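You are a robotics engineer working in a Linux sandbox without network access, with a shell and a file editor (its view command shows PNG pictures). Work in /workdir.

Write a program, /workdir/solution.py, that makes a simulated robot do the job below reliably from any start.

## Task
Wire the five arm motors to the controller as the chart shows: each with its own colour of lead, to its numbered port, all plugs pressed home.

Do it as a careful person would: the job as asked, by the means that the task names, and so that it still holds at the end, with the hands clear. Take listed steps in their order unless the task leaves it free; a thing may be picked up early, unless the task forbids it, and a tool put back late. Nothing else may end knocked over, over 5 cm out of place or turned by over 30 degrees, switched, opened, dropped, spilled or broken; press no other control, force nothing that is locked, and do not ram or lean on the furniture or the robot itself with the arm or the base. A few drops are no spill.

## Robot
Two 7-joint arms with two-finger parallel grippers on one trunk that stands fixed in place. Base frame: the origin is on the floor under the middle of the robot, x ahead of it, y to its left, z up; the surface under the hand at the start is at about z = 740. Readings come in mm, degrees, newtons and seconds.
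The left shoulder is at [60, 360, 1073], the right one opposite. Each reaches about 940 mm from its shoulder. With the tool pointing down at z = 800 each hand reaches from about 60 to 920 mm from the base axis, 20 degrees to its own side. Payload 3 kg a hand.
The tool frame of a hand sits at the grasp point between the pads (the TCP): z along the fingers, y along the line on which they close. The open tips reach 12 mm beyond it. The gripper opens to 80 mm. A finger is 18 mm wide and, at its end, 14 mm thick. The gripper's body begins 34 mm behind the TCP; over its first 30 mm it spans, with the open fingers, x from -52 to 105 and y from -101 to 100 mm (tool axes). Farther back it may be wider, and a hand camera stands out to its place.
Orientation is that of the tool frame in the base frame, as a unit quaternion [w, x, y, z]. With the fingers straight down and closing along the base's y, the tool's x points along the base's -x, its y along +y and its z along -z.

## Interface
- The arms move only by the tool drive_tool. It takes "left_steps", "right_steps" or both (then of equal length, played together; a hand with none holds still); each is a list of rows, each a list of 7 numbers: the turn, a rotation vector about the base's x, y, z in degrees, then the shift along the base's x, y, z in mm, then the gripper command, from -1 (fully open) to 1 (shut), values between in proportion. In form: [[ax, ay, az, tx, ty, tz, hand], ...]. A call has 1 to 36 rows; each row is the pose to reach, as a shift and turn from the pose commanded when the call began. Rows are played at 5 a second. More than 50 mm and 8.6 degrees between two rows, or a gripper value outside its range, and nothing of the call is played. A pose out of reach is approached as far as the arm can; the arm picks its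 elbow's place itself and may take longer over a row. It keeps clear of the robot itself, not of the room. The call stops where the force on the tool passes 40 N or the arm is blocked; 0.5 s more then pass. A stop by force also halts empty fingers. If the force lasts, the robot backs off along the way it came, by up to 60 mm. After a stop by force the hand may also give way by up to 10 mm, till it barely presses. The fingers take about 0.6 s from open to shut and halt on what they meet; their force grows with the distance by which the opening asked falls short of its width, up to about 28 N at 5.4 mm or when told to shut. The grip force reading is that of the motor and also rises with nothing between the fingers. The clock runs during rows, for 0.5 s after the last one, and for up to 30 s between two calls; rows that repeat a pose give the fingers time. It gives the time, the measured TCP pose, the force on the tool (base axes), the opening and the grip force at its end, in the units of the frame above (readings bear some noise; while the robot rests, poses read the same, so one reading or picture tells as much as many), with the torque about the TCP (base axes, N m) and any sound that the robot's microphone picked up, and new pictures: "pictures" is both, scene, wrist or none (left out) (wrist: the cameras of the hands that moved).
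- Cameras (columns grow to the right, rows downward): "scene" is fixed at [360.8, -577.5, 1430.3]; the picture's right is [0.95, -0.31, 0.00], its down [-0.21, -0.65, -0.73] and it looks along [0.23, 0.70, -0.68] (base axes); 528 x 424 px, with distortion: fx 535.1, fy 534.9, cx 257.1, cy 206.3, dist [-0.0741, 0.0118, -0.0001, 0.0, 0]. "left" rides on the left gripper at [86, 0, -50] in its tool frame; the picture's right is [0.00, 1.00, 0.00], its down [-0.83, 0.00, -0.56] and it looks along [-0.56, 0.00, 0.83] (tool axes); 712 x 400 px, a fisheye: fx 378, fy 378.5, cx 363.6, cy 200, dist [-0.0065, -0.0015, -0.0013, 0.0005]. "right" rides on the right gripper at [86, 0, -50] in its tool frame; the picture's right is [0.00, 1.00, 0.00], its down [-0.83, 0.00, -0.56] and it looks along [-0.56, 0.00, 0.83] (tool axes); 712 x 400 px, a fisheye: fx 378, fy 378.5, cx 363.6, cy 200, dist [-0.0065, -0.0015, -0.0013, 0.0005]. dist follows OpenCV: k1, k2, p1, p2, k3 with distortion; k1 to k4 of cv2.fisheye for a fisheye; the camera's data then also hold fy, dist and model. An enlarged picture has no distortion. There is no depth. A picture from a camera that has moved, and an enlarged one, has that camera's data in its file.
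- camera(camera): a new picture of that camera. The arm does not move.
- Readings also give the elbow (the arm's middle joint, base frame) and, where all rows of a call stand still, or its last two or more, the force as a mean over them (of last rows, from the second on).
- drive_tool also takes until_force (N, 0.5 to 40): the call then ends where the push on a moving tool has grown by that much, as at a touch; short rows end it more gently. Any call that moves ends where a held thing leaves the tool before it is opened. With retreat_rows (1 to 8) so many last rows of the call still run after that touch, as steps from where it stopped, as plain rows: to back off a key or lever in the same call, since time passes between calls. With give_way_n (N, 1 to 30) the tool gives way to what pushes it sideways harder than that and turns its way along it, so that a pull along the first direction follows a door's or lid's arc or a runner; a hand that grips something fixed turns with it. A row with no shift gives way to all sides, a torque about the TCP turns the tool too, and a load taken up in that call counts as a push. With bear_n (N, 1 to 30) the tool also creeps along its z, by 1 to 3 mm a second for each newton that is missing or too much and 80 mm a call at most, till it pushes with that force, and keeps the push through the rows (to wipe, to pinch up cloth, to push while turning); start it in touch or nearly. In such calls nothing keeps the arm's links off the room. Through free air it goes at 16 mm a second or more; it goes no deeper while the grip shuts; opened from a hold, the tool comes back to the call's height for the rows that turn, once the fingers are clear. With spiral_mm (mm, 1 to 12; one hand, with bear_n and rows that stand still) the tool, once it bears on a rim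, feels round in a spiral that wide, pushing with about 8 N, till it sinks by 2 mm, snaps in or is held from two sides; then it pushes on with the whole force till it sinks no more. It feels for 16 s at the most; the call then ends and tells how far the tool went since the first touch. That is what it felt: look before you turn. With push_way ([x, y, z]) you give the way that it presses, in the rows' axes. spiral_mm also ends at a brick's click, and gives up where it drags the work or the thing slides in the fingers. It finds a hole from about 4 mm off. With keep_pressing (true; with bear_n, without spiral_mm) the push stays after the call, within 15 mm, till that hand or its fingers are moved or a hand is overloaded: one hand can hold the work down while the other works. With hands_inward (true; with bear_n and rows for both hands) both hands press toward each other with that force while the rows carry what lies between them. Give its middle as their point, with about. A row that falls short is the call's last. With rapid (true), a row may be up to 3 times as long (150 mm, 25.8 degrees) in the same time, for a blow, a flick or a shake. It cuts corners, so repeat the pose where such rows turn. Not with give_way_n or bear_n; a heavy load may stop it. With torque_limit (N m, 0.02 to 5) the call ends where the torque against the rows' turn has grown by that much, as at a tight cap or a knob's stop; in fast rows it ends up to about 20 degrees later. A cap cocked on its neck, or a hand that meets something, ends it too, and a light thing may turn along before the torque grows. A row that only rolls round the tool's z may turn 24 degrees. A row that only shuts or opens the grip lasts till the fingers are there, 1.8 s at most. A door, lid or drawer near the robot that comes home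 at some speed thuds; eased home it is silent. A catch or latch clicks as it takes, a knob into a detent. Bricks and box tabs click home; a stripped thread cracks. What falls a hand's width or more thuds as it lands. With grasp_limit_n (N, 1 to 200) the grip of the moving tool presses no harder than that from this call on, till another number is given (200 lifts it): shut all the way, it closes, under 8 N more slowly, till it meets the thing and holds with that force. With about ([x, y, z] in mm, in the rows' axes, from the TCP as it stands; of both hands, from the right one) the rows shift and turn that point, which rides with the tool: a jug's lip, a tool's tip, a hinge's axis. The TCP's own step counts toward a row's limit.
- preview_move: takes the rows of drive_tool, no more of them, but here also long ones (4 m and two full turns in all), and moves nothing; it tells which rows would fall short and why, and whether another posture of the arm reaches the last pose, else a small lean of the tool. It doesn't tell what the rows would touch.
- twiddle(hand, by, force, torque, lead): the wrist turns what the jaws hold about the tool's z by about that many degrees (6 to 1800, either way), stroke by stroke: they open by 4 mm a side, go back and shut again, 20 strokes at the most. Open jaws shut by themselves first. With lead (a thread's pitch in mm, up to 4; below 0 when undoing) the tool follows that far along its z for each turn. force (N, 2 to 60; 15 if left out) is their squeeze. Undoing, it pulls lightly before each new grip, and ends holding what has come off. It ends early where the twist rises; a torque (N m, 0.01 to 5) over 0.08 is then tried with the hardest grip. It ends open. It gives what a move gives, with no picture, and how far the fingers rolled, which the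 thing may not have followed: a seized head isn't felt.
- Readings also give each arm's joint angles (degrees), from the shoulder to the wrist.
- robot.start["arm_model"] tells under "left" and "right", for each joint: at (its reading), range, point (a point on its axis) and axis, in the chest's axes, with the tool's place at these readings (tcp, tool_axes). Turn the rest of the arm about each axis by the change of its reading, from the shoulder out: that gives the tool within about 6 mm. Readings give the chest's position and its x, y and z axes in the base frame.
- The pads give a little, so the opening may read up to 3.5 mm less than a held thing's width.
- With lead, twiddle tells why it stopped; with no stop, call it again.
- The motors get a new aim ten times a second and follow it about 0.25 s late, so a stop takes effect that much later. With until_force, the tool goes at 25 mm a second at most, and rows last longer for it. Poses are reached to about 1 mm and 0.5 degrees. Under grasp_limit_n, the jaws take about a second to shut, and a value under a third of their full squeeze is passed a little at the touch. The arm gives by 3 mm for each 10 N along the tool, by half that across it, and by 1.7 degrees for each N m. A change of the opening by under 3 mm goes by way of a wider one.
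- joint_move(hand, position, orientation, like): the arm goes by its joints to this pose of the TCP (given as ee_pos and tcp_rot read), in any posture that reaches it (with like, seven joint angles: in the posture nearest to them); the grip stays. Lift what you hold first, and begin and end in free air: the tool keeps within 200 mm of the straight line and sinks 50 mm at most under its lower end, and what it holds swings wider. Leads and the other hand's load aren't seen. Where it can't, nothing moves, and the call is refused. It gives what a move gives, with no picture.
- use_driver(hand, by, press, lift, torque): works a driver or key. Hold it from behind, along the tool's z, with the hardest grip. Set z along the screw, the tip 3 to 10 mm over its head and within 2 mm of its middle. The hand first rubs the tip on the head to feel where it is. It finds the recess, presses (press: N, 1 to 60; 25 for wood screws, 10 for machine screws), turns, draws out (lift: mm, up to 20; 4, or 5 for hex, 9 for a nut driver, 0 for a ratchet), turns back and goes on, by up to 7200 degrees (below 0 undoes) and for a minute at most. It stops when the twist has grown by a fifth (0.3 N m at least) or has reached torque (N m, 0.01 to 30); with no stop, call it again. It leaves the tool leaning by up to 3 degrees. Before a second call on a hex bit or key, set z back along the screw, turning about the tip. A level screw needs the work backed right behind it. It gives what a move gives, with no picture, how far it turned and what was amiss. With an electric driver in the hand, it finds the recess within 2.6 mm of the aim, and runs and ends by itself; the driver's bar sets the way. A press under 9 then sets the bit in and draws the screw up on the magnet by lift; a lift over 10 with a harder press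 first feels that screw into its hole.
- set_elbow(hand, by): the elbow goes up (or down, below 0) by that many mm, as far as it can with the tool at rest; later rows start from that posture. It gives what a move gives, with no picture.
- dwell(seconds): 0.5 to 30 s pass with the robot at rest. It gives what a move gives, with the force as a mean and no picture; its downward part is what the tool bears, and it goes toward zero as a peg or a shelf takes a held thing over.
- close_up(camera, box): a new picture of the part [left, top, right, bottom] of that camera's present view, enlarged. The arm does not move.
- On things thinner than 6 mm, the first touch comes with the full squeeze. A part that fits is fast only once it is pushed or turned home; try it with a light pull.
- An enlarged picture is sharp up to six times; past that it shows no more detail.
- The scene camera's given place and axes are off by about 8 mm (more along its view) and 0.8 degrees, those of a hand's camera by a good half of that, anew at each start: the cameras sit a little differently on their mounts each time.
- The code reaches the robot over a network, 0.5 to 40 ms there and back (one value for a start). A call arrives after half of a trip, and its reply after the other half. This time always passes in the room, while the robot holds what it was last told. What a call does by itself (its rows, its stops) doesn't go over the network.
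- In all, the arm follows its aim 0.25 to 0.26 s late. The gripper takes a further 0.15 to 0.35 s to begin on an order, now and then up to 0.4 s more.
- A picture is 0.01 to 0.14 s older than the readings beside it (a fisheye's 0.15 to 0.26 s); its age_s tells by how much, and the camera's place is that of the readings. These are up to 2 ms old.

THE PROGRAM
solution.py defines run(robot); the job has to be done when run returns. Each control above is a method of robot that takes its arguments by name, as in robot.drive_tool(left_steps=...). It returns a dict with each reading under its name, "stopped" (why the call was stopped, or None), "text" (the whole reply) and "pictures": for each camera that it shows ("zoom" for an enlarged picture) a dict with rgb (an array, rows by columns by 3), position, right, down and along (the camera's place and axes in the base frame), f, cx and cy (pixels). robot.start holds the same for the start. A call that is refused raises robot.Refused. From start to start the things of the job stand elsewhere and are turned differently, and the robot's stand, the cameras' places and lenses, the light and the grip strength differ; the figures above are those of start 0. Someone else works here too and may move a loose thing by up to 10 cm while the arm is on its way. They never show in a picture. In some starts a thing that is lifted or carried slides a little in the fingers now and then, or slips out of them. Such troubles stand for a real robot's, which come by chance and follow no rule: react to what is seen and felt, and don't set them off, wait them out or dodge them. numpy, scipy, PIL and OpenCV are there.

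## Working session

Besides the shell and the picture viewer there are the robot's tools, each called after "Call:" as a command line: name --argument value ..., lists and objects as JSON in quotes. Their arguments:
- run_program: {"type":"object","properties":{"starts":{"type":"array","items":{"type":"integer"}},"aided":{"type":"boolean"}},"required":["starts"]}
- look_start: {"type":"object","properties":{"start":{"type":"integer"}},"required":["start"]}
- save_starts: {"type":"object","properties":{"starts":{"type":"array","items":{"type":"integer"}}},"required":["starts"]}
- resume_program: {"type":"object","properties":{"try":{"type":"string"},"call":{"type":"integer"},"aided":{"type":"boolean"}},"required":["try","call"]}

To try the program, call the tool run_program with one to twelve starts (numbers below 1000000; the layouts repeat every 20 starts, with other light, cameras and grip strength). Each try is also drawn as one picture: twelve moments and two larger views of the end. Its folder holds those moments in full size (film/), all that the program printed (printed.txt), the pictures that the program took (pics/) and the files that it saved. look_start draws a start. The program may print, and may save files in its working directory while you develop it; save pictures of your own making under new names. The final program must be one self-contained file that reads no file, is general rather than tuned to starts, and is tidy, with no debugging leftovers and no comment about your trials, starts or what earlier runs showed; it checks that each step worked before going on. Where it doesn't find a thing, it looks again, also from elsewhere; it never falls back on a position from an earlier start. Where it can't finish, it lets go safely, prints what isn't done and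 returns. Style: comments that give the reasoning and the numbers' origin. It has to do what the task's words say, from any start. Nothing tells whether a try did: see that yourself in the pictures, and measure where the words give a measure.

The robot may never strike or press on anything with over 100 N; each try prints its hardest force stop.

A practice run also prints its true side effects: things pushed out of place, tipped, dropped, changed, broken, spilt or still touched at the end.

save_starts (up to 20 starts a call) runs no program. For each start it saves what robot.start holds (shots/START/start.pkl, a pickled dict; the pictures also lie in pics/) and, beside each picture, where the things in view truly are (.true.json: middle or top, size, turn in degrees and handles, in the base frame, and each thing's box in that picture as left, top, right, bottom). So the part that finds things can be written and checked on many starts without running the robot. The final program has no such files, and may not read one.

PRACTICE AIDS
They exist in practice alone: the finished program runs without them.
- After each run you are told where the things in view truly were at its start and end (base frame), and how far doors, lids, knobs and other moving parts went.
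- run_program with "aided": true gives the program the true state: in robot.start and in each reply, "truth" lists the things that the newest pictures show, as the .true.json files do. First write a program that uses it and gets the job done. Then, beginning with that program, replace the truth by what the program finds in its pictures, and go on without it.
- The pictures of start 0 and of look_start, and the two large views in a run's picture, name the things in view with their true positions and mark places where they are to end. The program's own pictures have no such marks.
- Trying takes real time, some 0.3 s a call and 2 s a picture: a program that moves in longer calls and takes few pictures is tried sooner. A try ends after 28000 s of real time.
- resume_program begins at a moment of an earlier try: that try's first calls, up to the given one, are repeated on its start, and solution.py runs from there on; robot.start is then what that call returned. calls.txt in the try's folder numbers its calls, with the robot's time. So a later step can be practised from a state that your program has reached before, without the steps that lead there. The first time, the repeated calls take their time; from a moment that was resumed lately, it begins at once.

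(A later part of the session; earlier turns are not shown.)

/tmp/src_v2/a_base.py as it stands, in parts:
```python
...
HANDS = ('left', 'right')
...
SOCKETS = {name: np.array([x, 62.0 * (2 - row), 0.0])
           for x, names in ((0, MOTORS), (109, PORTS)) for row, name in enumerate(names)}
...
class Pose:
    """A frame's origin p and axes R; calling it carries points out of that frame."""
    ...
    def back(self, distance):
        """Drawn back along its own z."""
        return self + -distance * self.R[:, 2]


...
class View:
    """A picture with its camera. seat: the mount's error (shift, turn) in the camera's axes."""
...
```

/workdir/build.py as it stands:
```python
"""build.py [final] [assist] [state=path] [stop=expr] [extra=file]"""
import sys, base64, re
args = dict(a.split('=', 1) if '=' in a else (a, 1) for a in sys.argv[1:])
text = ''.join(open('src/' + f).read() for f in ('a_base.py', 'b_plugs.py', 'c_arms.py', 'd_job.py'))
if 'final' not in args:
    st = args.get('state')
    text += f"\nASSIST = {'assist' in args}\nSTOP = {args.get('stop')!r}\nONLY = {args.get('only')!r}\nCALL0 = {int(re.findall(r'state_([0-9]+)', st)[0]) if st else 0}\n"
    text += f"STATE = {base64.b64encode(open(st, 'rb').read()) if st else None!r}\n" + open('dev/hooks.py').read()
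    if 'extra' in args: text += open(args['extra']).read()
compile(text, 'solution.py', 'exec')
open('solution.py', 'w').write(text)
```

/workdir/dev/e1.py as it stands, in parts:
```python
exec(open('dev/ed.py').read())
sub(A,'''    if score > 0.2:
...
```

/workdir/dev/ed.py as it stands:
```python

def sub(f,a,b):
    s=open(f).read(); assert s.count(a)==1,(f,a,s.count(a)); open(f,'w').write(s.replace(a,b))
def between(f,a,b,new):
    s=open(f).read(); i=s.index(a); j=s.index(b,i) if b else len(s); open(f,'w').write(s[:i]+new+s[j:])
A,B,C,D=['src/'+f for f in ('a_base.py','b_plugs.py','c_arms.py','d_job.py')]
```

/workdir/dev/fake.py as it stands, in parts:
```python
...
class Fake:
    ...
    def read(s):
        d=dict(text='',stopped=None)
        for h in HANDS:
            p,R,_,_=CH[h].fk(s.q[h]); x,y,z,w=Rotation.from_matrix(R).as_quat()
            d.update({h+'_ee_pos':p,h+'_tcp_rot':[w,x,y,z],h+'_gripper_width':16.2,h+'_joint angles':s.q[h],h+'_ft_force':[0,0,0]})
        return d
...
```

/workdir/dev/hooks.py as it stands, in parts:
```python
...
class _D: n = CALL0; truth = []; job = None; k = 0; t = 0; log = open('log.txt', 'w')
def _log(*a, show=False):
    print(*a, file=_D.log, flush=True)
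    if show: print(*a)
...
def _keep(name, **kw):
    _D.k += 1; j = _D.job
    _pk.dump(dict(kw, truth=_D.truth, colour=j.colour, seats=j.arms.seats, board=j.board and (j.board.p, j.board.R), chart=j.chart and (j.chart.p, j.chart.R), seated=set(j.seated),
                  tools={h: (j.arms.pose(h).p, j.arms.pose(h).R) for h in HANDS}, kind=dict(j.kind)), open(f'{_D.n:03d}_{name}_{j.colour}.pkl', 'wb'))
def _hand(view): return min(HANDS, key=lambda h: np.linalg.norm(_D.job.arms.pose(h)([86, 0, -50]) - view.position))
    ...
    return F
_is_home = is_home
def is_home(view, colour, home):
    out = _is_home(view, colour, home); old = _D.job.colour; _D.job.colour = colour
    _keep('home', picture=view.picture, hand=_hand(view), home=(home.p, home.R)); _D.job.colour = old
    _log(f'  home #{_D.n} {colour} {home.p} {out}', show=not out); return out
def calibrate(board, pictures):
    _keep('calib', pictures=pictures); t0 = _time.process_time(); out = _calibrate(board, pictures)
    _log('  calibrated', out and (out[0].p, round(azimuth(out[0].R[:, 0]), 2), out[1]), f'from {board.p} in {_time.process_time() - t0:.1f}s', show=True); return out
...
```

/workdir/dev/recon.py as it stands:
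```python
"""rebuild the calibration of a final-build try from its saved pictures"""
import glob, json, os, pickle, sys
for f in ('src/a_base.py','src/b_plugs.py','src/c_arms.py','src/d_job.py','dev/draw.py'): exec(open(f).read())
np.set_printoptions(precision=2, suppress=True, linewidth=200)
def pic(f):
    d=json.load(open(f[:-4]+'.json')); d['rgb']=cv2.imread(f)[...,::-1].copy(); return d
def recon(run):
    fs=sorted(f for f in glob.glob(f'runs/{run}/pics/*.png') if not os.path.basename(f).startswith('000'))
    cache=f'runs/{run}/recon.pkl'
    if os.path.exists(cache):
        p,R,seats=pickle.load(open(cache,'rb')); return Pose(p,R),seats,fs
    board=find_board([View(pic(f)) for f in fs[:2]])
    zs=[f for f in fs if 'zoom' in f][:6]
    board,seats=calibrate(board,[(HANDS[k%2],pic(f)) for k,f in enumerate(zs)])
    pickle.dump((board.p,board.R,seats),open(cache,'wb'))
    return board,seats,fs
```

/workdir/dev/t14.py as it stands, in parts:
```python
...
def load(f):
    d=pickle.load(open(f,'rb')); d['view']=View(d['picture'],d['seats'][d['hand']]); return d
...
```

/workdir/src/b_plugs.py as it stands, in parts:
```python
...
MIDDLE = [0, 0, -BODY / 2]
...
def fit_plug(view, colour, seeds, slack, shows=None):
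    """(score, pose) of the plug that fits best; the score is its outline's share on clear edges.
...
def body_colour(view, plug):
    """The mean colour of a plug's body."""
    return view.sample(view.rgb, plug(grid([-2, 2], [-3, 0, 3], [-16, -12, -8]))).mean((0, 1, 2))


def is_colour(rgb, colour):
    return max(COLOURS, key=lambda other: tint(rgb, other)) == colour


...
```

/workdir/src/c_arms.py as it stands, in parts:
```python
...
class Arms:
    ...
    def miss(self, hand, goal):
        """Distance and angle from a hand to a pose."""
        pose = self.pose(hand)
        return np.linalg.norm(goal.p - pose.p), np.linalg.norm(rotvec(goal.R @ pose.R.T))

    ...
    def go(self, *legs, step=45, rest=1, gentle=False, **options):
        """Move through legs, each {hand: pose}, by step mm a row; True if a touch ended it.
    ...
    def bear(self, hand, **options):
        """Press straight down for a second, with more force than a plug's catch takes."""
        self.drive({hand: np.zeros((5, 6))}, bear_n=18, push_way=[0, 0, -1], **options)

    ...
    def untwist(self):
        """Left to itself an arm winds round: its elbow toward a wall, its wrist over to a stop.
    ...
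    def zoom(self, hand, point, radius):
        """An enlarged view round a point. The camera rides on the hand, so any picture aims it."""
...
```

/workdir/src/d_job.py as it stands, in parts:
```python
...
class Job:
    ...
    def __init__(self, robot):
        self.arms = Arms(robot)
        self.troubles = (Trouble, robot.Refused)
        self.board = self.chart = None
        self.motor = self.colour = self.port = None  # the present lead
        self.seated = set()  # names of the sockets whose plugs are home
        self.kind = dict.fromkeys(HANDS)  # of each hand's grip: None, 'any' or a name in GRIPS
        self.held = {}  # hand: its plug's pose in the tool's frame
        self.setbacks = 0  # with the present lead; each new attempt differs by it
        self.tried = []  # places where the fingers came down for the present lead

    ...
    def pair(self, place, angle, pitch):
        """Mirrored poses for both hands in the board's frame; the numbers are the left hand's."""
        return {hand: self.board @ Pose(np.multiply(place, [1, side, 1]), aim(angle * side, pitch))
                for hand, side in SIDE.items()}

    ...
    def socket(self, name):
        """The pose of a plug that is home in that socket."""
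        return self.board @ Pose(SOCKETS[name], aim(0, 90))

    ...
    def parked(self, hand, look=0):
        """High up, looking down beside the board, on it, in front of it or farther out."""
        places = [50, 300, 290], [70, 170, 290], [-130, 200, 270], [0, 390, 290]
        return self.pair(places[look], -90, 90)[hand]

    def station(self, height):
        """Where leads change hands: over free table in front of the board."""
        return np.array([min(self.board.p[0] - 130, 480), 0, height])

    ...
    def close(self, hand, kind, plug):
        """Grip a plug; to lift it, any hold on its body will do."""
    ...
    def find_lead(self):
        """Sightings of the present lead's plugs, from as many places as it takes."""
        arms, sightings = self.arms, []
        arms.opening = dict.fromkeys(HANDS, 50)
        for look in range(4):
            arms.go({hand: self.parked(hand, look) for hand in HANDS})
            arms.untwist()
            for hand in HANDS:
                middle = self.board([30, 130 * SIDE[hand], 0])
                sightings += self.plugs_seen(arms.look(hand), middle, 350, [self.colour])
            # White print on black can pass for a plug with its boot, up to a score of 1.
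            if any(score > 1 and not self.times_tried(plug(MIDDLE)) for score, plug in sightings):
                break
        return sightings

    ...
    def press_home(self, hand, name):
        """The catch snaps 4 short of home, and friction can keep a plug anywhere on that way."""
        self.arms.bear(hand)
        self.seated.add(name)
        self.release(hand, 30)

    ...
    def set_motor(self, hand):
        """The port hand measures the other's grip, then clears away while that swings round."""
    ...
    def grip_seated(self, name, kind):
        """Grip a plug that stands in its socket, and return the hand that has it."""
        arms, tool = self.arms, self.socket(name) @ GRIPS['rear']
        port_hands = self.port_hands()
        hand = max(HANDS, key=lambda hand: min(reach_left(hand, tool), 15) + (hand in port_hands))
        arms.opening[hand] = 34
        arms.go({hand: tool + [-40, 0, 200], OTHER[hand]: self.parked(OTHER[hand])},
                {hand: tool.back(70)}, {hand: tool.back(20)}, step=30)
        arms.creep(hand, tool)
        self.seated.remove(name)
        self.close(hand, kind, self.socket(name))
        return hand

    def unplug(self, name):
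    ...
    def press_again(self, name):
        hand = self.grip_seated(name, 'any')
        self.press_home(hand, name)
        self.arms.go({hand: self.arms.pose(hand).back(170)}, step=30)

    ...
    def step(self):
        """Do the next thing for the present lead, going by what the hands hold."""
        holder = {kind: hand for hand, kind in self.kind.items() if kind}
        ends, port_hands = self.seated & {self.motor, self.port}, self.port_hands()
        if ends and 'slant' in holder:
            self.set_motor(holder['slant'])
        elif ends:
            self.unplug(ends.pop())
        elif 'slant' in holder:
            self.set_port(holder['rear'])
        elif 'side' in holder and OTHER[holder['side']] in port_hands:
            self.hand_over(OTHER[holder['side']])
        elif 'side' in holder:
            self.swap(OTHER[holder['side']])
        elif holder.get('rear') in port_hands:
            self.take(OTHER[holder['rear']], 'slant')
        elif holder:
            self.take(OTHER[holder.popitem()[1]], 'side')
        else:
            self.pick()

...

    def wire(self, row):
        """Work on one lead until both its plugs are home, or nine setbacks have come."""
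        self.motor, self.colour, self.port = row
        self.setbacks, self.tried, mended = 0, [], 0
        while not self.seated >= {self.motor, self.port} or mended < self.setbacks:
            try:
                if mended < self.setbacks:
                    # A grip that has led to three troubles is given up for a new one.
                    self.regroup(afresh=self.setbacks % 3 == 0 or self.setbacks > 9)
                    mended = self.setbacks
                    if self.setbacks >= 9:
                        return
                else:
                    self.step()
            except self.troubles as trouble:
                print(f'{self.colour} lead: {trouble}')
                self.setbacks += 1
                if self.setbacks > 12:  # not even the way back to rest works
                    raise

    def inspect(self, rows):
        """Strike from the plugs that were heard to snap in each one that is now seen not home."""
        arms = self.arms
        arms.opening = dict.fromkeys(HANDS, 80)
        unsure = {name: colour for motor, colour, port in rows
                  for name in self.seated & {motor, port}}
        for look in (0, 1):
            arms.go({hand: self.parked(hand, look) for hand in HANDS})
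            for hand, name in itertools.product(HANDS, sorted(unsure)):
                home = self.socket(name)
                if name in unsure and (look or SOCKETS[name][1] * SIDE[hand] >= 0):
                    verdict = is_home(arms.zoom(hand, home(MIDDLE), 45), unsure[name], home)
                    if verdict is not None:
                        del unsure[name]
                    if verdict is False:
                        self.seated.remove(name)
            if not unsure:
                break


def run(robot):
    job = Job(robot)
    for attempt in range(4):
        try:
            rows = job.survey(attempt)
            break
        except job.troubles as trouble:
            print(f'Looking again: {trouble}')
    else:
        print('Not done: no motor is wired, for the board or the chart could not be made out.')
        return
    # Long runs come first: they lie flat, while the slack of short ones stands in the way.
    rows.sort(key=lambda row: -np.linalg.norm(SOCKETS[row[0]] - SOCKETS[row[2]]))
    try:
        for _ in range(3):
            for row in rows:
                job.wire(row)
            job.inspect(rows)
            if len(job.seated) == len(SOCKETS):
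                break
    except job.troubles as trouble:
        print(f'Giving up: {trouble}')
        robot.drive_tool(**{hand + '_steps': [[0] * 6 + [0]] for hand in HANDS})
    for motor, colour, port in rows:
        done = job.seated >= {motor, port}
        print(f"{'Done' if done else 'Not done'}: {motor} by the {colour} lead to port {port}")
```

Call:
run_program --starts '[210,215,202,201]' --aided true

```text
start 210: the program ran to its end; ended at 789 s after 435 calls; force stops 0; side effects: none; picture: runs/038_start210/film.png
truly, at the start (base frame, mm): red motor lead middle [653.0, 205.0, 743.0]; red plug middle [622.0, 126.0, 746.0], turned -6.0 degrees; red plug middle [666.0, 122.0, 746.0], turned -6.0 degrees; yellow motor lead middle [688.0, -367.0, 743.0]; yellow plug middle [689.0, -282.0, 746.0], turned -16.0 degrees; yellow plug middle [731.0, -294.0, 746.0], turned -16.0 degrees; green motor lead middle [403.0, 87.0, 743.0]; green plug middle [434.0, 8.0, 746.0], turned 37.0 degrees; green plug middle [469.0, 34.0, 746.0], turned 37.0 degrees; blue motor lead middle [563.0, -328.0, 743.0]; blue plug middle [521.0, -254.0, 746.0], turned 14.0 degrees; blue plug middle [564.0, -243.0, 746.0], turned 14.0 degrees; white motor lead middle [756.0, 228.0, 743.0]; white plug middle [761.0, 143.0, 746.0], turned 19.0 degrees; white plug middle [803.0, 157.0, 746.0], turned 18.0 degrees; wiring chart middle [871.0, -111.0, 873.0], turned -89.0 degrees
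truly, at the end (base frame, mm): red motor lead middle [633.0, 24.0, 858.0]; red plug middle [581.0, 64.0, 798.0], turned -90.0 degrees; red plug middle [690.0, 2.0, 798.0], turned -90.0 degrees; yellow motor lead middle [651.0, -43.0, 843.0]; yellow plug middle [581.0, 2.0, 798.0], turned 90.0 degrees; yellow plug middle [690.0, -121.0, 798.0], turned 90.0 degrees; green motor lead middle [651.0, -13.0, 846.0]; green plug middle [581.0, -60.0, 798.0], turned -89.0 degrees; green plug middle [690.0, 64.0, 798.0], turned -90.0 degrees; blue motor lead middle [626.0, -150.0, 825.0]; blue plug middle [690.0, -184.0, 798.0], turned 90.0 degrees; blue plug middle [581.0, -122.0, 798.0], turned 90.0 degrees; white motor lead middle [651.0, -134.0, 840.0]; white plug middle [581.0, -184.0, 798.0], turned 90.0 degrees; white plug middle [690.0, -60.0, 798.0], turned -90.0 degrees; rumpled club t-shirt middle [610.0, -571.0, 777.0]
  calibrated (array([581.6, -60. , 790.1]), np.float64(-0.01), {'left': array([ 3.8,  2.2,  4.6, -0.4, -0.1, -0. ]), 'right': array([ 0.6, -0.8, -0. ,  0.2, -0. , -0.1])}) from [578.7 -65.3 790. ] in 3.3s
  chart [ 779.4 -114.7  740.1] WAr2 SHy4 ELg1 WRb5 GRw3
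   NOTE #261 ['the right tool went since the first touch: [-0.4, -0.2, -2.2]', 'heard: snap', 'stopped in row 5 (right hand): it sank and bears again, or is held from two sides; the commanded pose is now the measured one']
not home after job []
pulled 2 3 0.0 [0.4, -0.3, -4.1]
pulled GRIPPER 4.5 1.5 [5.3, 0.9, -7.8]
pulled SHOULDER 6 3.6000000000000227 [0.5, 0.3, -8.0]
after pulls [('yel', 581.0, 2.0, 802.0), ('whi', 581.0, -184.0, 800.0)]
after pressing []
stopped by hook
END #435 t789.2 real 1577s cpu 175s ['1', '2', '3', '4', '5', 'ELBOW', 'GRIPPER', 'SHOULDER', 'WAIST', 'WRIST']

start 215: the program ran to its end; ended at 777 s after 412 calls; force stops 0; side effects: none; picture: runs/038_start215/film.png
truly, at the start (base frame, mm): red motor lead middle [652.0, 370.0, 743.0]; red plug middle [623.0, 290.0, 746.0], turned -5.0 degrees; red plug middle [666.0, 286.0, 746.0], turned -5.0 degrees; yellow motor lead middle [761.0, -245.0, 743.0]; yellow plug middle [699.0, -186.0, 746.0], turned 31.0 degrees; yellow plug middle [737.0, -163.0, 746.0], turned 31.0 degrees; green motor lead middle [568.0, 337.0, 743.0]; green plug middle [515.0, 271.0, 746.0], turned -23.0 degrees; green plug middle [556.0, 253.0, 746.0], turned -23.0 degrees; blue motor lead middle [558.0, -270.0, 743.0]; blue plug middle [528.0, -190.0, 746.0], turned 6.0 degrees; blue plug middle [572.0, -186.0, 746.0], turned 6.0 degrees; white motor lead middle [754.0, 324.0, 743.0]; white plug middle [752.0, 239.0, 746.0], turned 14.0 degrees; white plug middle [794.0, 250.0, 746.0], turned 14.0 degrees; rumpled club t-shirt middle [610.0, -471.0, 777.0]
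truly, at the end (base frame, mm): red motor lead middle [626.0, 117.0, 865.0]; red plug middle [581.0, 164.0, 798.0], turned -90.0 degrees; red plug middle [690.0, 102.0, 798.0], turned -90.0 degrees; yellow motor lead middle [645.0, 48.0, 821.0]; yellow plug middle [690.0, -22.0, 798.0], turned 90.0 degrees; yellow plug middle [581.0, 102.0, 798.0], turned -90.0 degrees; green motor lead middle [630.0, 102.0, 822.0]; green plug middle [690.0, 164.0, 798.0], turned -90.0 degrees; green plug middle [581.0, 40.0, 798.0], turned -90.0 degrees; blue motor lead middle [628.0, -45.0, 823.0]; blue plug middle [690.0, -83.0, 798.0], turned 90.0 degrees; blue plug middle [581.0, -22.0, 798.0], turned 90.0 degrees; white motor lead middle [632.0, -25.0, 819.0]; white plug middle [690.0, 40.0, 798.0], turned -90.0 degrees; white plug middle [581.0, -84.0, 798.0], turned -90.0 degrees; rumpled club t-shirt middle [610.0, -471.0, 777.0]
  calibrated (array([580.7,  40.6, 789.9]), np.float64(-0.01), {'left': array([ -2.5,   1.1, -10. ,   0.1,   0.2,  -0.6]), 'right': array([-2.5, -0.8, -0.2, -0.1,  0.3, -0.1])}) from [577.3  48.  790. ] in 3.4s
  chart [808.4 -51.5 739.9] WAr2 SHy4 ELg1 WRb5 GRw3
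  home #307 yellow [580.7 102.6 789.9] None
not home after job []
pulled WAIST 3 0.10000000000002274 [2.8, -1.8, -5.1]
pulled 3 4.5 0.5 [6.2, -3.6, -7.3]
pulled WRIST 6 1.5 [3.5, -1.9, -8.4]
after pulls [('blu', 581.0, -21.0, 800.0), ('whi', 690.0, 41.0, 799.0)]
after pressing []
stopped by hook
END #412 t776.5 real 1478s cpu 170s ['1', '2', '3', '4', '5', 'ELBOW', 'GRIPPER', 'SHOULDER', 'WAIST', 'WRIST']

start 202: the program ran to its end; ended at 811 s after 445 calls; force stops 0; side effects: none; picture: runs/038_start202/film.png
truly, at the start (base frame, mm): red motor lead middle [682.0, 319.0, 743.0]; red plug middle [632.0, 251.0, 746.0], turned -21.0 degrees; red plug middle [673.0, 235.0, 746.0], turned -21.0 degrees; yellow motor lead middle [659.0, -290.0, 743.0]; yellow plug middle [651.0, -205.0, 746.0], turned -10.0 degrees; yellow plug middle [695.0, -213.0, 746.0], turned -10.0 degrees; green motor lead middle [504.0, 325.0, 743.0]; green plug middle [488.0, 242.0, 746.0], turned 5.0 degrees; green plug middle [532.0, 245.0, 746.0], turned 5.0 degrees; blue motor lead middle [497.0, -192.0, 743.0]; blue plug middle [433.0, -136.0, 746.0], turned 34.0 degrees; blue plug middle [470.0, -112.0, 746.0], turned 34.0 degrees; white motor lead middle [807.0, 272.0, 743.0]; white plug middle [819.0, 188.0, 746.0], turned 24.0 degrees; white plug middle [860.0, 206.0, 746.0], turned 24.0 degrees; wiring chart middle [888.0, -86.0, 873.0], turned -78.0 degrees
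truly, at the end (base frame, mm): red motor lead middle [628.0, 123.0, 858.0]; red plug middle [581.0, 164.0, 798.0], turned -91.0 degrees; red plug middle [690.0, 102.0, 798.0], turned -90.0 degrees; yellow motor lead middle [645.0, 49.0, 820.0]; yellow plug middle [690.0, -22.0, 798.0], turned 90.0 degrees; yellow plug middle [581.0, 102.0, 798.0], turned -90.0 degrees; green motor lead middle [631.0, 102.0, 822.0]; green plug middle [690.0, 164.0, 798.0], turned -90.0 degrees; green plug middle [581.0, 40.0, 798.0], turned -90.0 degrees; blue motor lead middle [645.0, -34.0, 862.0]; blue plug middle [581.0, -22.0, 798.0], turned 90.0 degrees; blue plug middle [690.0, -84.0, 798.0], turned 90.0 degrees; white motor lead middle [632.0, -23.0, 821.0]; white plug middle [690.0, 40.0, 798.0], turned -91.0 degrees; white plug middle [581.0, -84.0, 798.0], turned -90.0 degrees; rumpled club t-shirt middle [610.0, -471.0, 777.0]
  calibrated (array([581.4,  39.6, 789.9]), np.float64(-0.02), {'left': array([-2.2, -1.6, 12.6,  0.2,  0.4,  0.1]), 'right': array([-3.1, -3.1, 16.1, -0.4,  0.5, -0. ])}) from [581.3  42.7 790. ] in 3.4s
  chart [ 800.3 -105.9  739.9] WAr2 SHy4 ELg1 WRb5 GRw3
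not home after job []
pulled 2 3 0.0 [1.4, -0.4, -7.9]
pulled GRIPPER 4.5 0.7999999999999545 [-2.3, 0.9, -8.2]
pulled SHOULDER 6 3.0 [3.8, -1.0, -7.1]
after pulls [('yel', 581.0, 101.0, 801.0), ('whi', 581.0, -84.0, 799.0)]
after pressing []
stopped by hook
END #445 t811.3 real 1577s cpu 174s ['1', '2', '3', '4', '5', 'ELBOW', 'GRIPPER', 'SHOULDER', 'WAIST', 'WRIST']

start 201: the program ran to its end; ended at 849 s after 455 calls; force stops 0; side effects: none; picture: runs/038_start201/film.png
truly, at the start (base frame, mm): red motor lead middle [627.0, 295.0, 743.0]; red plug middle [640.0, 212.0, 746.0], turned 24.0 degrees; red plug middle [680.0, 229.0, 746.0], turned 24.0 degrees; yellow motor lead middle [640.0, -285.0, 743.0]; yellow plug middle [658.0, -202.0, 746.0], turned -28.0 degrees; yellow plug middle [697.0, -222.0, 746.0], turned -28.0 degrees; green motor lead middle [545.0, 248.0, 743.0]; green plug middle [483.0, 190.0, 746.0], turned -31.0 degrees; green plug middle [521.0, 167.0, 746.0], turned -31.0 degrees; blue motor lead middle [525.0, -267.0, 743.0]; blue plug middle [478.0, -196.0, 746.0], turned 19.0 degrees; blue plug middle [519.0, -182.0, 746.0], turned 19.0 degrees; white motor lead middle [763.0, 297.0, 743.0]; white plug middle [729.0, 219.0, 746.0], turned -9.0 degrees; white plug middle [772.0, 213.0, 746.0], turned -9.0 degrees; wiring chart middle [860.0, -144.0, 873.0], turned -96.0 degrees
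truly, at the end (base frame, mm): red motor lead middle [636.0, 83.0, 818.0]; red plug middle [690.0, 53.0, 798.0], turned -90.0 degrees; red plug middle [581.0, 115.0, 798.0], turned -89.0 degrees; yellow motor lead middle [651.0, 6.0, 844.0]; yellow plug middle [581.0, 53.0, 798.0], turned 90.0 degrees; yellow plug middle [690.0, -72.0, 798.0], turned 90.0 degrees; green motor lead middle [647.0, 40.0, 847.0]; green plug middle [581.0, -10.0, 798.0], turned -90.0 degrees; green plug middle [690.0, 114.0, 798.0], turned -90.0 degrees; blue motor lead middle [644.0, -86.0, 864.0]; blue plug middle [581.0, -72.0, 798.0], turned 90.0 degrees; blue plug middle [690.0, -134.0, 798.0], turned 90.0 degrees; white motor lead middle [647.0, -82.0, 832.0]; white plug middle [690.0, -9.0, 798.0], turned -90.0 degrees; white plug middle [581.0, -133.0, 798.0], turned 90.0 degrees; rumpled club t-shirt middle [610.0, -521.0, 777.0]
  calibrated (array([581.1,  -8.5, 790. ]), np.float64(-0.05), {'left': array([-0.4,  2. , -0.1,  0.1,  0.5, -0.1]), 'right': array([-1.5,  1. , -3.5,  0.4, -0.4, -0.2])}) from [578.7  -4.  790. ] in 3.2s
  chart [ 771.1 -135.4  740. ] WAr2 SHy4 ELg1 WRb5 GRw3
   NOTE #60 ['the right tool went since the first touch: [2.3, -1.4, -7.7]', 'heard: snap', 'stopped in row 5 (right hand): it sank and bears again, or is held from two sides; the commanded pose is now the measured one']
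   NOTE #69 ['the left tool went since the first touch: [-2.8, -0.3, -7.7]', 'heard: snap', 'stopped in row 5 (left hand): it sank and bears again, or is held from two sides; the commanded pose is now the measured one']
   NOTE #221 ['the left tool went since the first touch: [-1.1, -0.8, -7.2]', 'heard: snap', 'stopped in row 5 (left hand): it sank and bears again, or is held from two sides; the commanded pose is now the measured one']
not home after job []
pulled 2 3 0.0 [-1.7, -2.1, -4.5]
pulled GRIPPER 4.5 0.0 [0.1, -2.2, -8.1]
pulled SHOULDER 6 3.0 [-2.9, 1.2, -8.2]
after pulls [('red', 690.0, 53.0, 799.0), ('yel', 581.0, 53.0, 801.0)]
after pressing []
stopped by hook
END #455 t848.5 real 1698s cpu 215s ['1', '2', '3', '4', '5', 'ELBOW', 'GRIPPER', 'SHOULDER', 'WAIST', 'WRIST']
```

```bash
cd /workdir && export OMP_NUM_THREADS=1 OPENBLAS_NUM_THREADS=1 && grep -h -A4 -E "'until_force': 17" runs/038_start210/log.txt | sed -E "s/ q\[[^]]*\]//g; s/ e-?[0-9]+//g; s/ +/ /g; s/\[ /[/g; s/'//g; s/, /,/g" | cut -c1-150 | head -48
cat > /tmp/i4.py <<'EOF'
exec(open('dev/recon.py').read())
for run in sorted(glob.glob('runs/038_*')):
    print(run); last=None
    for f in sorted(glob.glob(run+'/*_view*.pkl')):
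        d=pickle.load(open(f,'rb')); v=View(d['picture'],d['seats'][d['hand']]); home=Pose(*d['home']); col=d['colour']
        tag=f.split('_view')[1]; name=tag[1:].split('_')[0]
        T=[t for t in d['truth'] if t['name']==col+' plug']; t=min(T,key=lambda t:np.linalg.norm(home.p-t['centre'])) if T else None
        true=t['centre'][2]-798 if t and np.linalg.norm(home.p-t['centre'])<20 else np.nan
        if (tag[0],d['hand'])!=last: last=(tag[0],d['hand']); print('\n ',tag[0],d['hand'][0],end=' ')
        score, plug = fit_plug(v, col, [home.back(proud) for proud in (0, 3.5, 7)],[1, 1, 4, 2, 2, 2], lambda points: points[..., 2] > home.p[2] + 0.5)
        print(name[:2],'%.2f %4.1f%s%s'%(score,plug.p[2]-home.p[2],'' if not true else '(%.0f)'%true,'' if is_colour(body_colour(v,plug),col) else ' C'),end=' | ')
    print()
EOF
python3 /tmp/i4.py
```

```text
 #59 t109.1 n14 {until_force: 17} r [690.2,-121.6,815.2] F[-3.4,-3.8,14.0] w16.4
 NOTE #59 [heard: snap]
 #60 t110.6 n5 {bear_n: 18,push_way: [0,0,-1]} r [690.2,-121.6,815.2] F[-4.9,-3.8,17.1] w16.4
 #61 t112.3 n1 r [690.2,-121.6,815.1] F[0.6,0.0,-0.7] w30.2
STEP #61 t112.3 yellow {left: slant,right: None} [4] 08:09:53
--
 #70 t130.2 n14 {until_force: 17} l [584.5,1.9,808.5] F[-3.7,2.6,16.0] w16.8
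 NOTE #70 [heard: snap]
 #71 t131.7 n5 {bear_n: 18,push_way: [0,0,-1]} l [584.5,1.9,808.5] F[-2.5,2.7,17.9] w16.8
 #72 t133.2 n1 l [584.5,1.9,808.5] F[0.0,-0.1,-0.2] w29.6
 #73 t135.8 n10 l [543.4,2.1,974.9] F[-0.4,0.9,-0.4] w29.6
--
 #121 t234.4 n14 {until_force: 17} l [689.8,64.2,813.3] F[-3.5,0.5,11.6] w16.6
 NOTE #121 [heard: snap]
 #122 t235.9 n5 {bear_n: 18,push_way: [0,0,-1]} l [690.0,64.2,813.2] F[-7.6,1.0,17.8] w16.6
 #123 t237.9 n1 l [690.0,64.2,813.3] F[-0.3,-0.2,0.3] w30.6
STEP #123 t237.9 green {left: None,right: slant} [1,4,SHOULDER] 08:13:42
--
 #131 t255.1 n14 {until_force: 17} r [584.6,-59.4,808.3] F[-3.8,-2.6,15.8] w16.8
 NOTE #131 [heard: snap]
 #132 t256.6 n5 {bear_n: 18,push_way: [0,0,-1]} r [584.6,-59.4,808.3] F[-3.0,-3.2,17.4] w16.8
 #133 t259.1 n1 r [584.6,-59.4,808.4] F[-0.2,0.5,0.8] w29.8
 #134 t261.6 n10 r [546.8,-57.0,975.8] F[0.0,0.6,-0.4] w29.8
--
 #188 t390.8 n14 {until_force: 17} r [689.7,-59.6,815.7] F[-6.5,-2.9,11.2] w16.5
 NOTE #188 [heard: snap]
 #189 t392.3 n5 {bear_n: 18,push_way: [0,0,-1]} r [689.9,-59.6,815.6] F[-9.0,-2.9,17.1] w16.5
 #190 t394.2 n1 r [689.9,-59.6,815.6] F[0.1,0.2,-0.7] w30.2
STEP #190 t394.2 white {left: slant,right: None} [1,3,SHOULDER,4,ELBOW] 08:18:54
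--
 #199 t411.3 n14 {until_force: 17} l [584.6,-184.3,809.3] F[-3.8,6.3,11.1] w16.6
 NOTE #199 [heard: snap]
 #200 t412.8 n5 {bear_n: 18,push_way: [0,0,-1]} l [584.6,-184.3,809.2] F[-4.4,8.5,16.7] w16.6
 #201 t414.8 n1 l [584.6,-184.3,809.3] F[-0.8,0.2,0.4] w29.7
 #202 t417.3 n10 l [544.5,-184.2,974.6] F[0.2,-0.7,-0.1] w29.7
--
 #246 t508.9 n14 {until_force: 17} l [690.8,1.9,814.4] F[-6.9,6.6,13.2] w16.3
 NOTE #246 [heard: snap]
 #247 t510.5 n5 {bear_n: 18,push_way: [0,0,-1]} l [691.1,1.9,814.4] F[-8.1,4.0,18.3] w16.3
 #248 t512.9 n1 l [691.0,1.9,814.4] F[-0.2,0.1,0.8] w30.6
STEP #248 t512.9 red {left: None,right: slant} [1,2,3,SHOULDER,4,GRIPPER,ELBOW] 08:22:15
--
 #260 t532.3 n14 {until_force: 17} r [584.7,64.8,811.1] F[-3.1,-1.9,-0.5] w16.6
 NOTE #260 ["stopped in row 10 (right hand): the force on the tool changed by as much as was asked; the commanded pose now lies on the rows line,as fa
 #261 t535.9 n5 {bear_n: 18,push_way: [0,0,-1],spiral_mm: 5} r [584.5,64.5,808.6] F[-1.4,-0.2,0.5] w16.6
 NOTE #261 [the right tool went since the first touch: [-0.4,-0.2,-2.2],heard: snap,stopped in row 5 (right hand): it sank and bears again,or is held 
 #262 t537.4 n5 {bear_n: 18,push_way: [0,0,-1]} r [584.4,64.5,808.5] F[-4.9,-3.6,18.6] w16.6
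--
runs/038_start201

  A l WA 0.61  0.5 | SH 0.51  3.3(3) | EL 0.47  0.8 | WR 0.38  0.9 C | 1 0.55  1.0 | 2 0.52  0.8(1) | 3 0.39 -0.3 | 4 0.40  0.3 | 
  A r SH 0.49  3.9(3) | EL 0.60  0.6 | WR 0.55 -0.6 | GR 0.64  0.1 | 2 0.29  6.5(1) C | 3 0.43  0.4 | 4 0.56 -0.6 | 5 0.55 -0.5 | 
  C l WA 0.65 -0.0 | SH 0.68  3.5(3) | EL 0.57  0.3 | WR 0.61  0.1 | 1 0.59  0.6 | 2 0.52  0.9(1) | 3 0.59  0.3 | 4 0.40  0.2 | 
  C r SH 0.70  3.1(3) | EL 0.65 -0.3 | WR 0.63 -0.7 | GR 0.68  0.1 | 2 0.45  0.3(1) | 3 0.66 -0.2 | 4 0.49 -0.6 | 5 0.55 -0.4 | 
  B l WA 0.68  0.1 | SH 0.75  3.5(3) | EL 0.50  0.1 | WR 0.52 -0.0 | 1 0.51  0.4 | 2 0.50  0.8(1) | 3 0.47 -2.0 | 4 0.51  0.3 | 
  B r SH 0.69  3.1(3) | EL 0.66 -0.3 | WR 0.69 -0.2 | GR 0.70  0.3 | 2 0.46  0.8(1) | 3 0.67 -0.0 | 4 0.59 -0.3 C | 5 0.50 -0.1 | 
runs/038_start202

  A l WA 0.59 -0.6 | SH 0.63  3.0(3) | EL 0.50 -0.7 C | WR 0.32 -0.8 C | 1 0.62 -0.5 | 2 0.43 -0.1 | 3 0.65  0.0 | 4 0.42 -0.5 C | 
  A r SH 0.51  2.0(3) | EL 0.60  0.5 | WR 0.54 -0.4 C | GR 0.70  0.2(1) | 2 0.43 -0.4 C | 3 0.43  0.8 | 4 0.60 -0.2 | 5 0.59 -0.2 | 
  C l WA 0.67 -0.7 | SH 0.60  2.9(3) | EL 0.59 -0.5 | WR 0.65 -0.6 | 1 0.61 -0.4 | 2 0.42 -0.2 C | 3 0.39 -0.1 C | 4 0.50 -0.4 | 
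  C r SH 0.65  2.6(3) | EL 0.65  0.0 | WR 0.63 -0.1 | GR 0.75  0.5(1) | 2 0.45 -0.1 | 3 0.64  0.4 | 4 0.63 -0.1 | 5 0.57  0.1 | 
  B l WA 0.71 -0.1 | SH 0.67  3.2(3) | EL 0.59 -0.4 | WR 0.53 -0.5 | 1 0.53 -0.2 | 2 0.57 -0.2 | 3 0.60 -0.5 C | 4 0.44 -0.3 | 
  B r SH 0.62  2.8(3) | EL 0.70  0.2 | WR 0.71 -0.0 | GR 0.76  0.7(1) | 2 0.49  0.1 | 3 0.49  0.7 | 4 0.50  0.1 | 5 0.54  0.2 | 
runs/038_start210

  A l WA 0.64 -0.4 | SH 0.60  3.3(4) | EL 0.46 -0.2 C | WR 0.44 -0.4 C | 1 0.60  0.0 | 2 0.45 -0.4 | 3 0.41 -0.0 | 4 0.44 -0.1 C | 
  A r SH 0.43  5.3(4) | EL 0.53  0.6 | WR 0.50 -0.3 | GR 0.70  1.0(2) | 2 0.42 -0.1 C | 3 0.54 -0.0 | 4 0.53  0.5 | 5 0.56 -0.4 | 
  C l WA 0.65 -0.7 | SH 0.68  3.0(4) | EL 0.52 -0.6 | WR 0.60 -0.7 | 1 0.58 -0.3 | 2 0.50 -0.2 | 3 0.43  0.3 | 4 0.46 -0.6 | 
  C r SH 0.72  3.1(4) | EL 0.68 -0.1 | WR 0.62 -0.4 | GR 0.70  1.0(2) | 2 0.55 -0.3 | 3 0.69 -0.2 | 4 0.46 -0.1 | 5 0.58 -0.4 | 
  B l WA 0.73  0.1 | SH 0.75  3.6(4) | EL 0.64  0.1 | WR 0.47 -0.4 | 1 0.59 -0.2 | 2 0.44 -0.0 | 3 0.56 -0.3 | 4 0.48  0.5 | 
  B r SH 0.73  3.1(4) | EL 0.67 -0.0 | WR 0.70 -0.3 | GR 0.76  1.0(2) | 2 0.51 -0.3 | 3 0.56 -0.2 | 4 0.59 -0.3 | 5 0.55 -0.4 | 
runs/038_start215

  A l WA 0.62 -0.1 | SH 0.67  0.0 | EL 0.48  0.0 | WR 0.43  0.9(2) | 1 0.55  0.4 | 2 0.44 -0.1 | 3 0.60  0.4(1) | 4 0.27  1.1 C | 
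  A r SH 0.34 -0.8 | EL 0.61 -0.3 | WR 0.52  1.7(2) | GR 0.60 -0.6 | 2 0.36 -0.2 C | 3 0.56  1.3(1) | 4 0.48  0.1 | 5 0.53 -0.2 | 
  C l WA 0.62 -0.3 | SH 0.66 -0.1 | EL 0.64  0.0 | WR 0.69  1.4(2) | 1 0.59  0.1 | 2 0.48 -0.2 C | 3 0.43  0.4(1) | 4 0.42  0.1 | 
  C r SH 0.68  0.0 | EL 0.66 -0.1 | WR 0.70  1.8(2) | GR 0.70 -0.4 | 2 0.52  0.0 | 3 0.66  0.7(1) | 4 0.52  0.2 C | 5 0.56 -0.2 | 
  B l WA 0.72 -0.0 | SH 0.75 -0.2 | EL 0.58 -0.0 | WR 0.58  1.7(2) | 1 0.55  0.2 | 2 0.44  0.2 | 3 0.54  0.6(1) C | 4 0.42  1.3 | 
  B r SH 0.69 -0.4 | EL 0.70 -0.4 | WR 0.70  1.4(2) | GR 0.72 -0.6 | 2 0.52 -0.3 | 3 0.49  0.4(1) | 4 0.52  0.8 | 5 0.55 -0.3 | 
```

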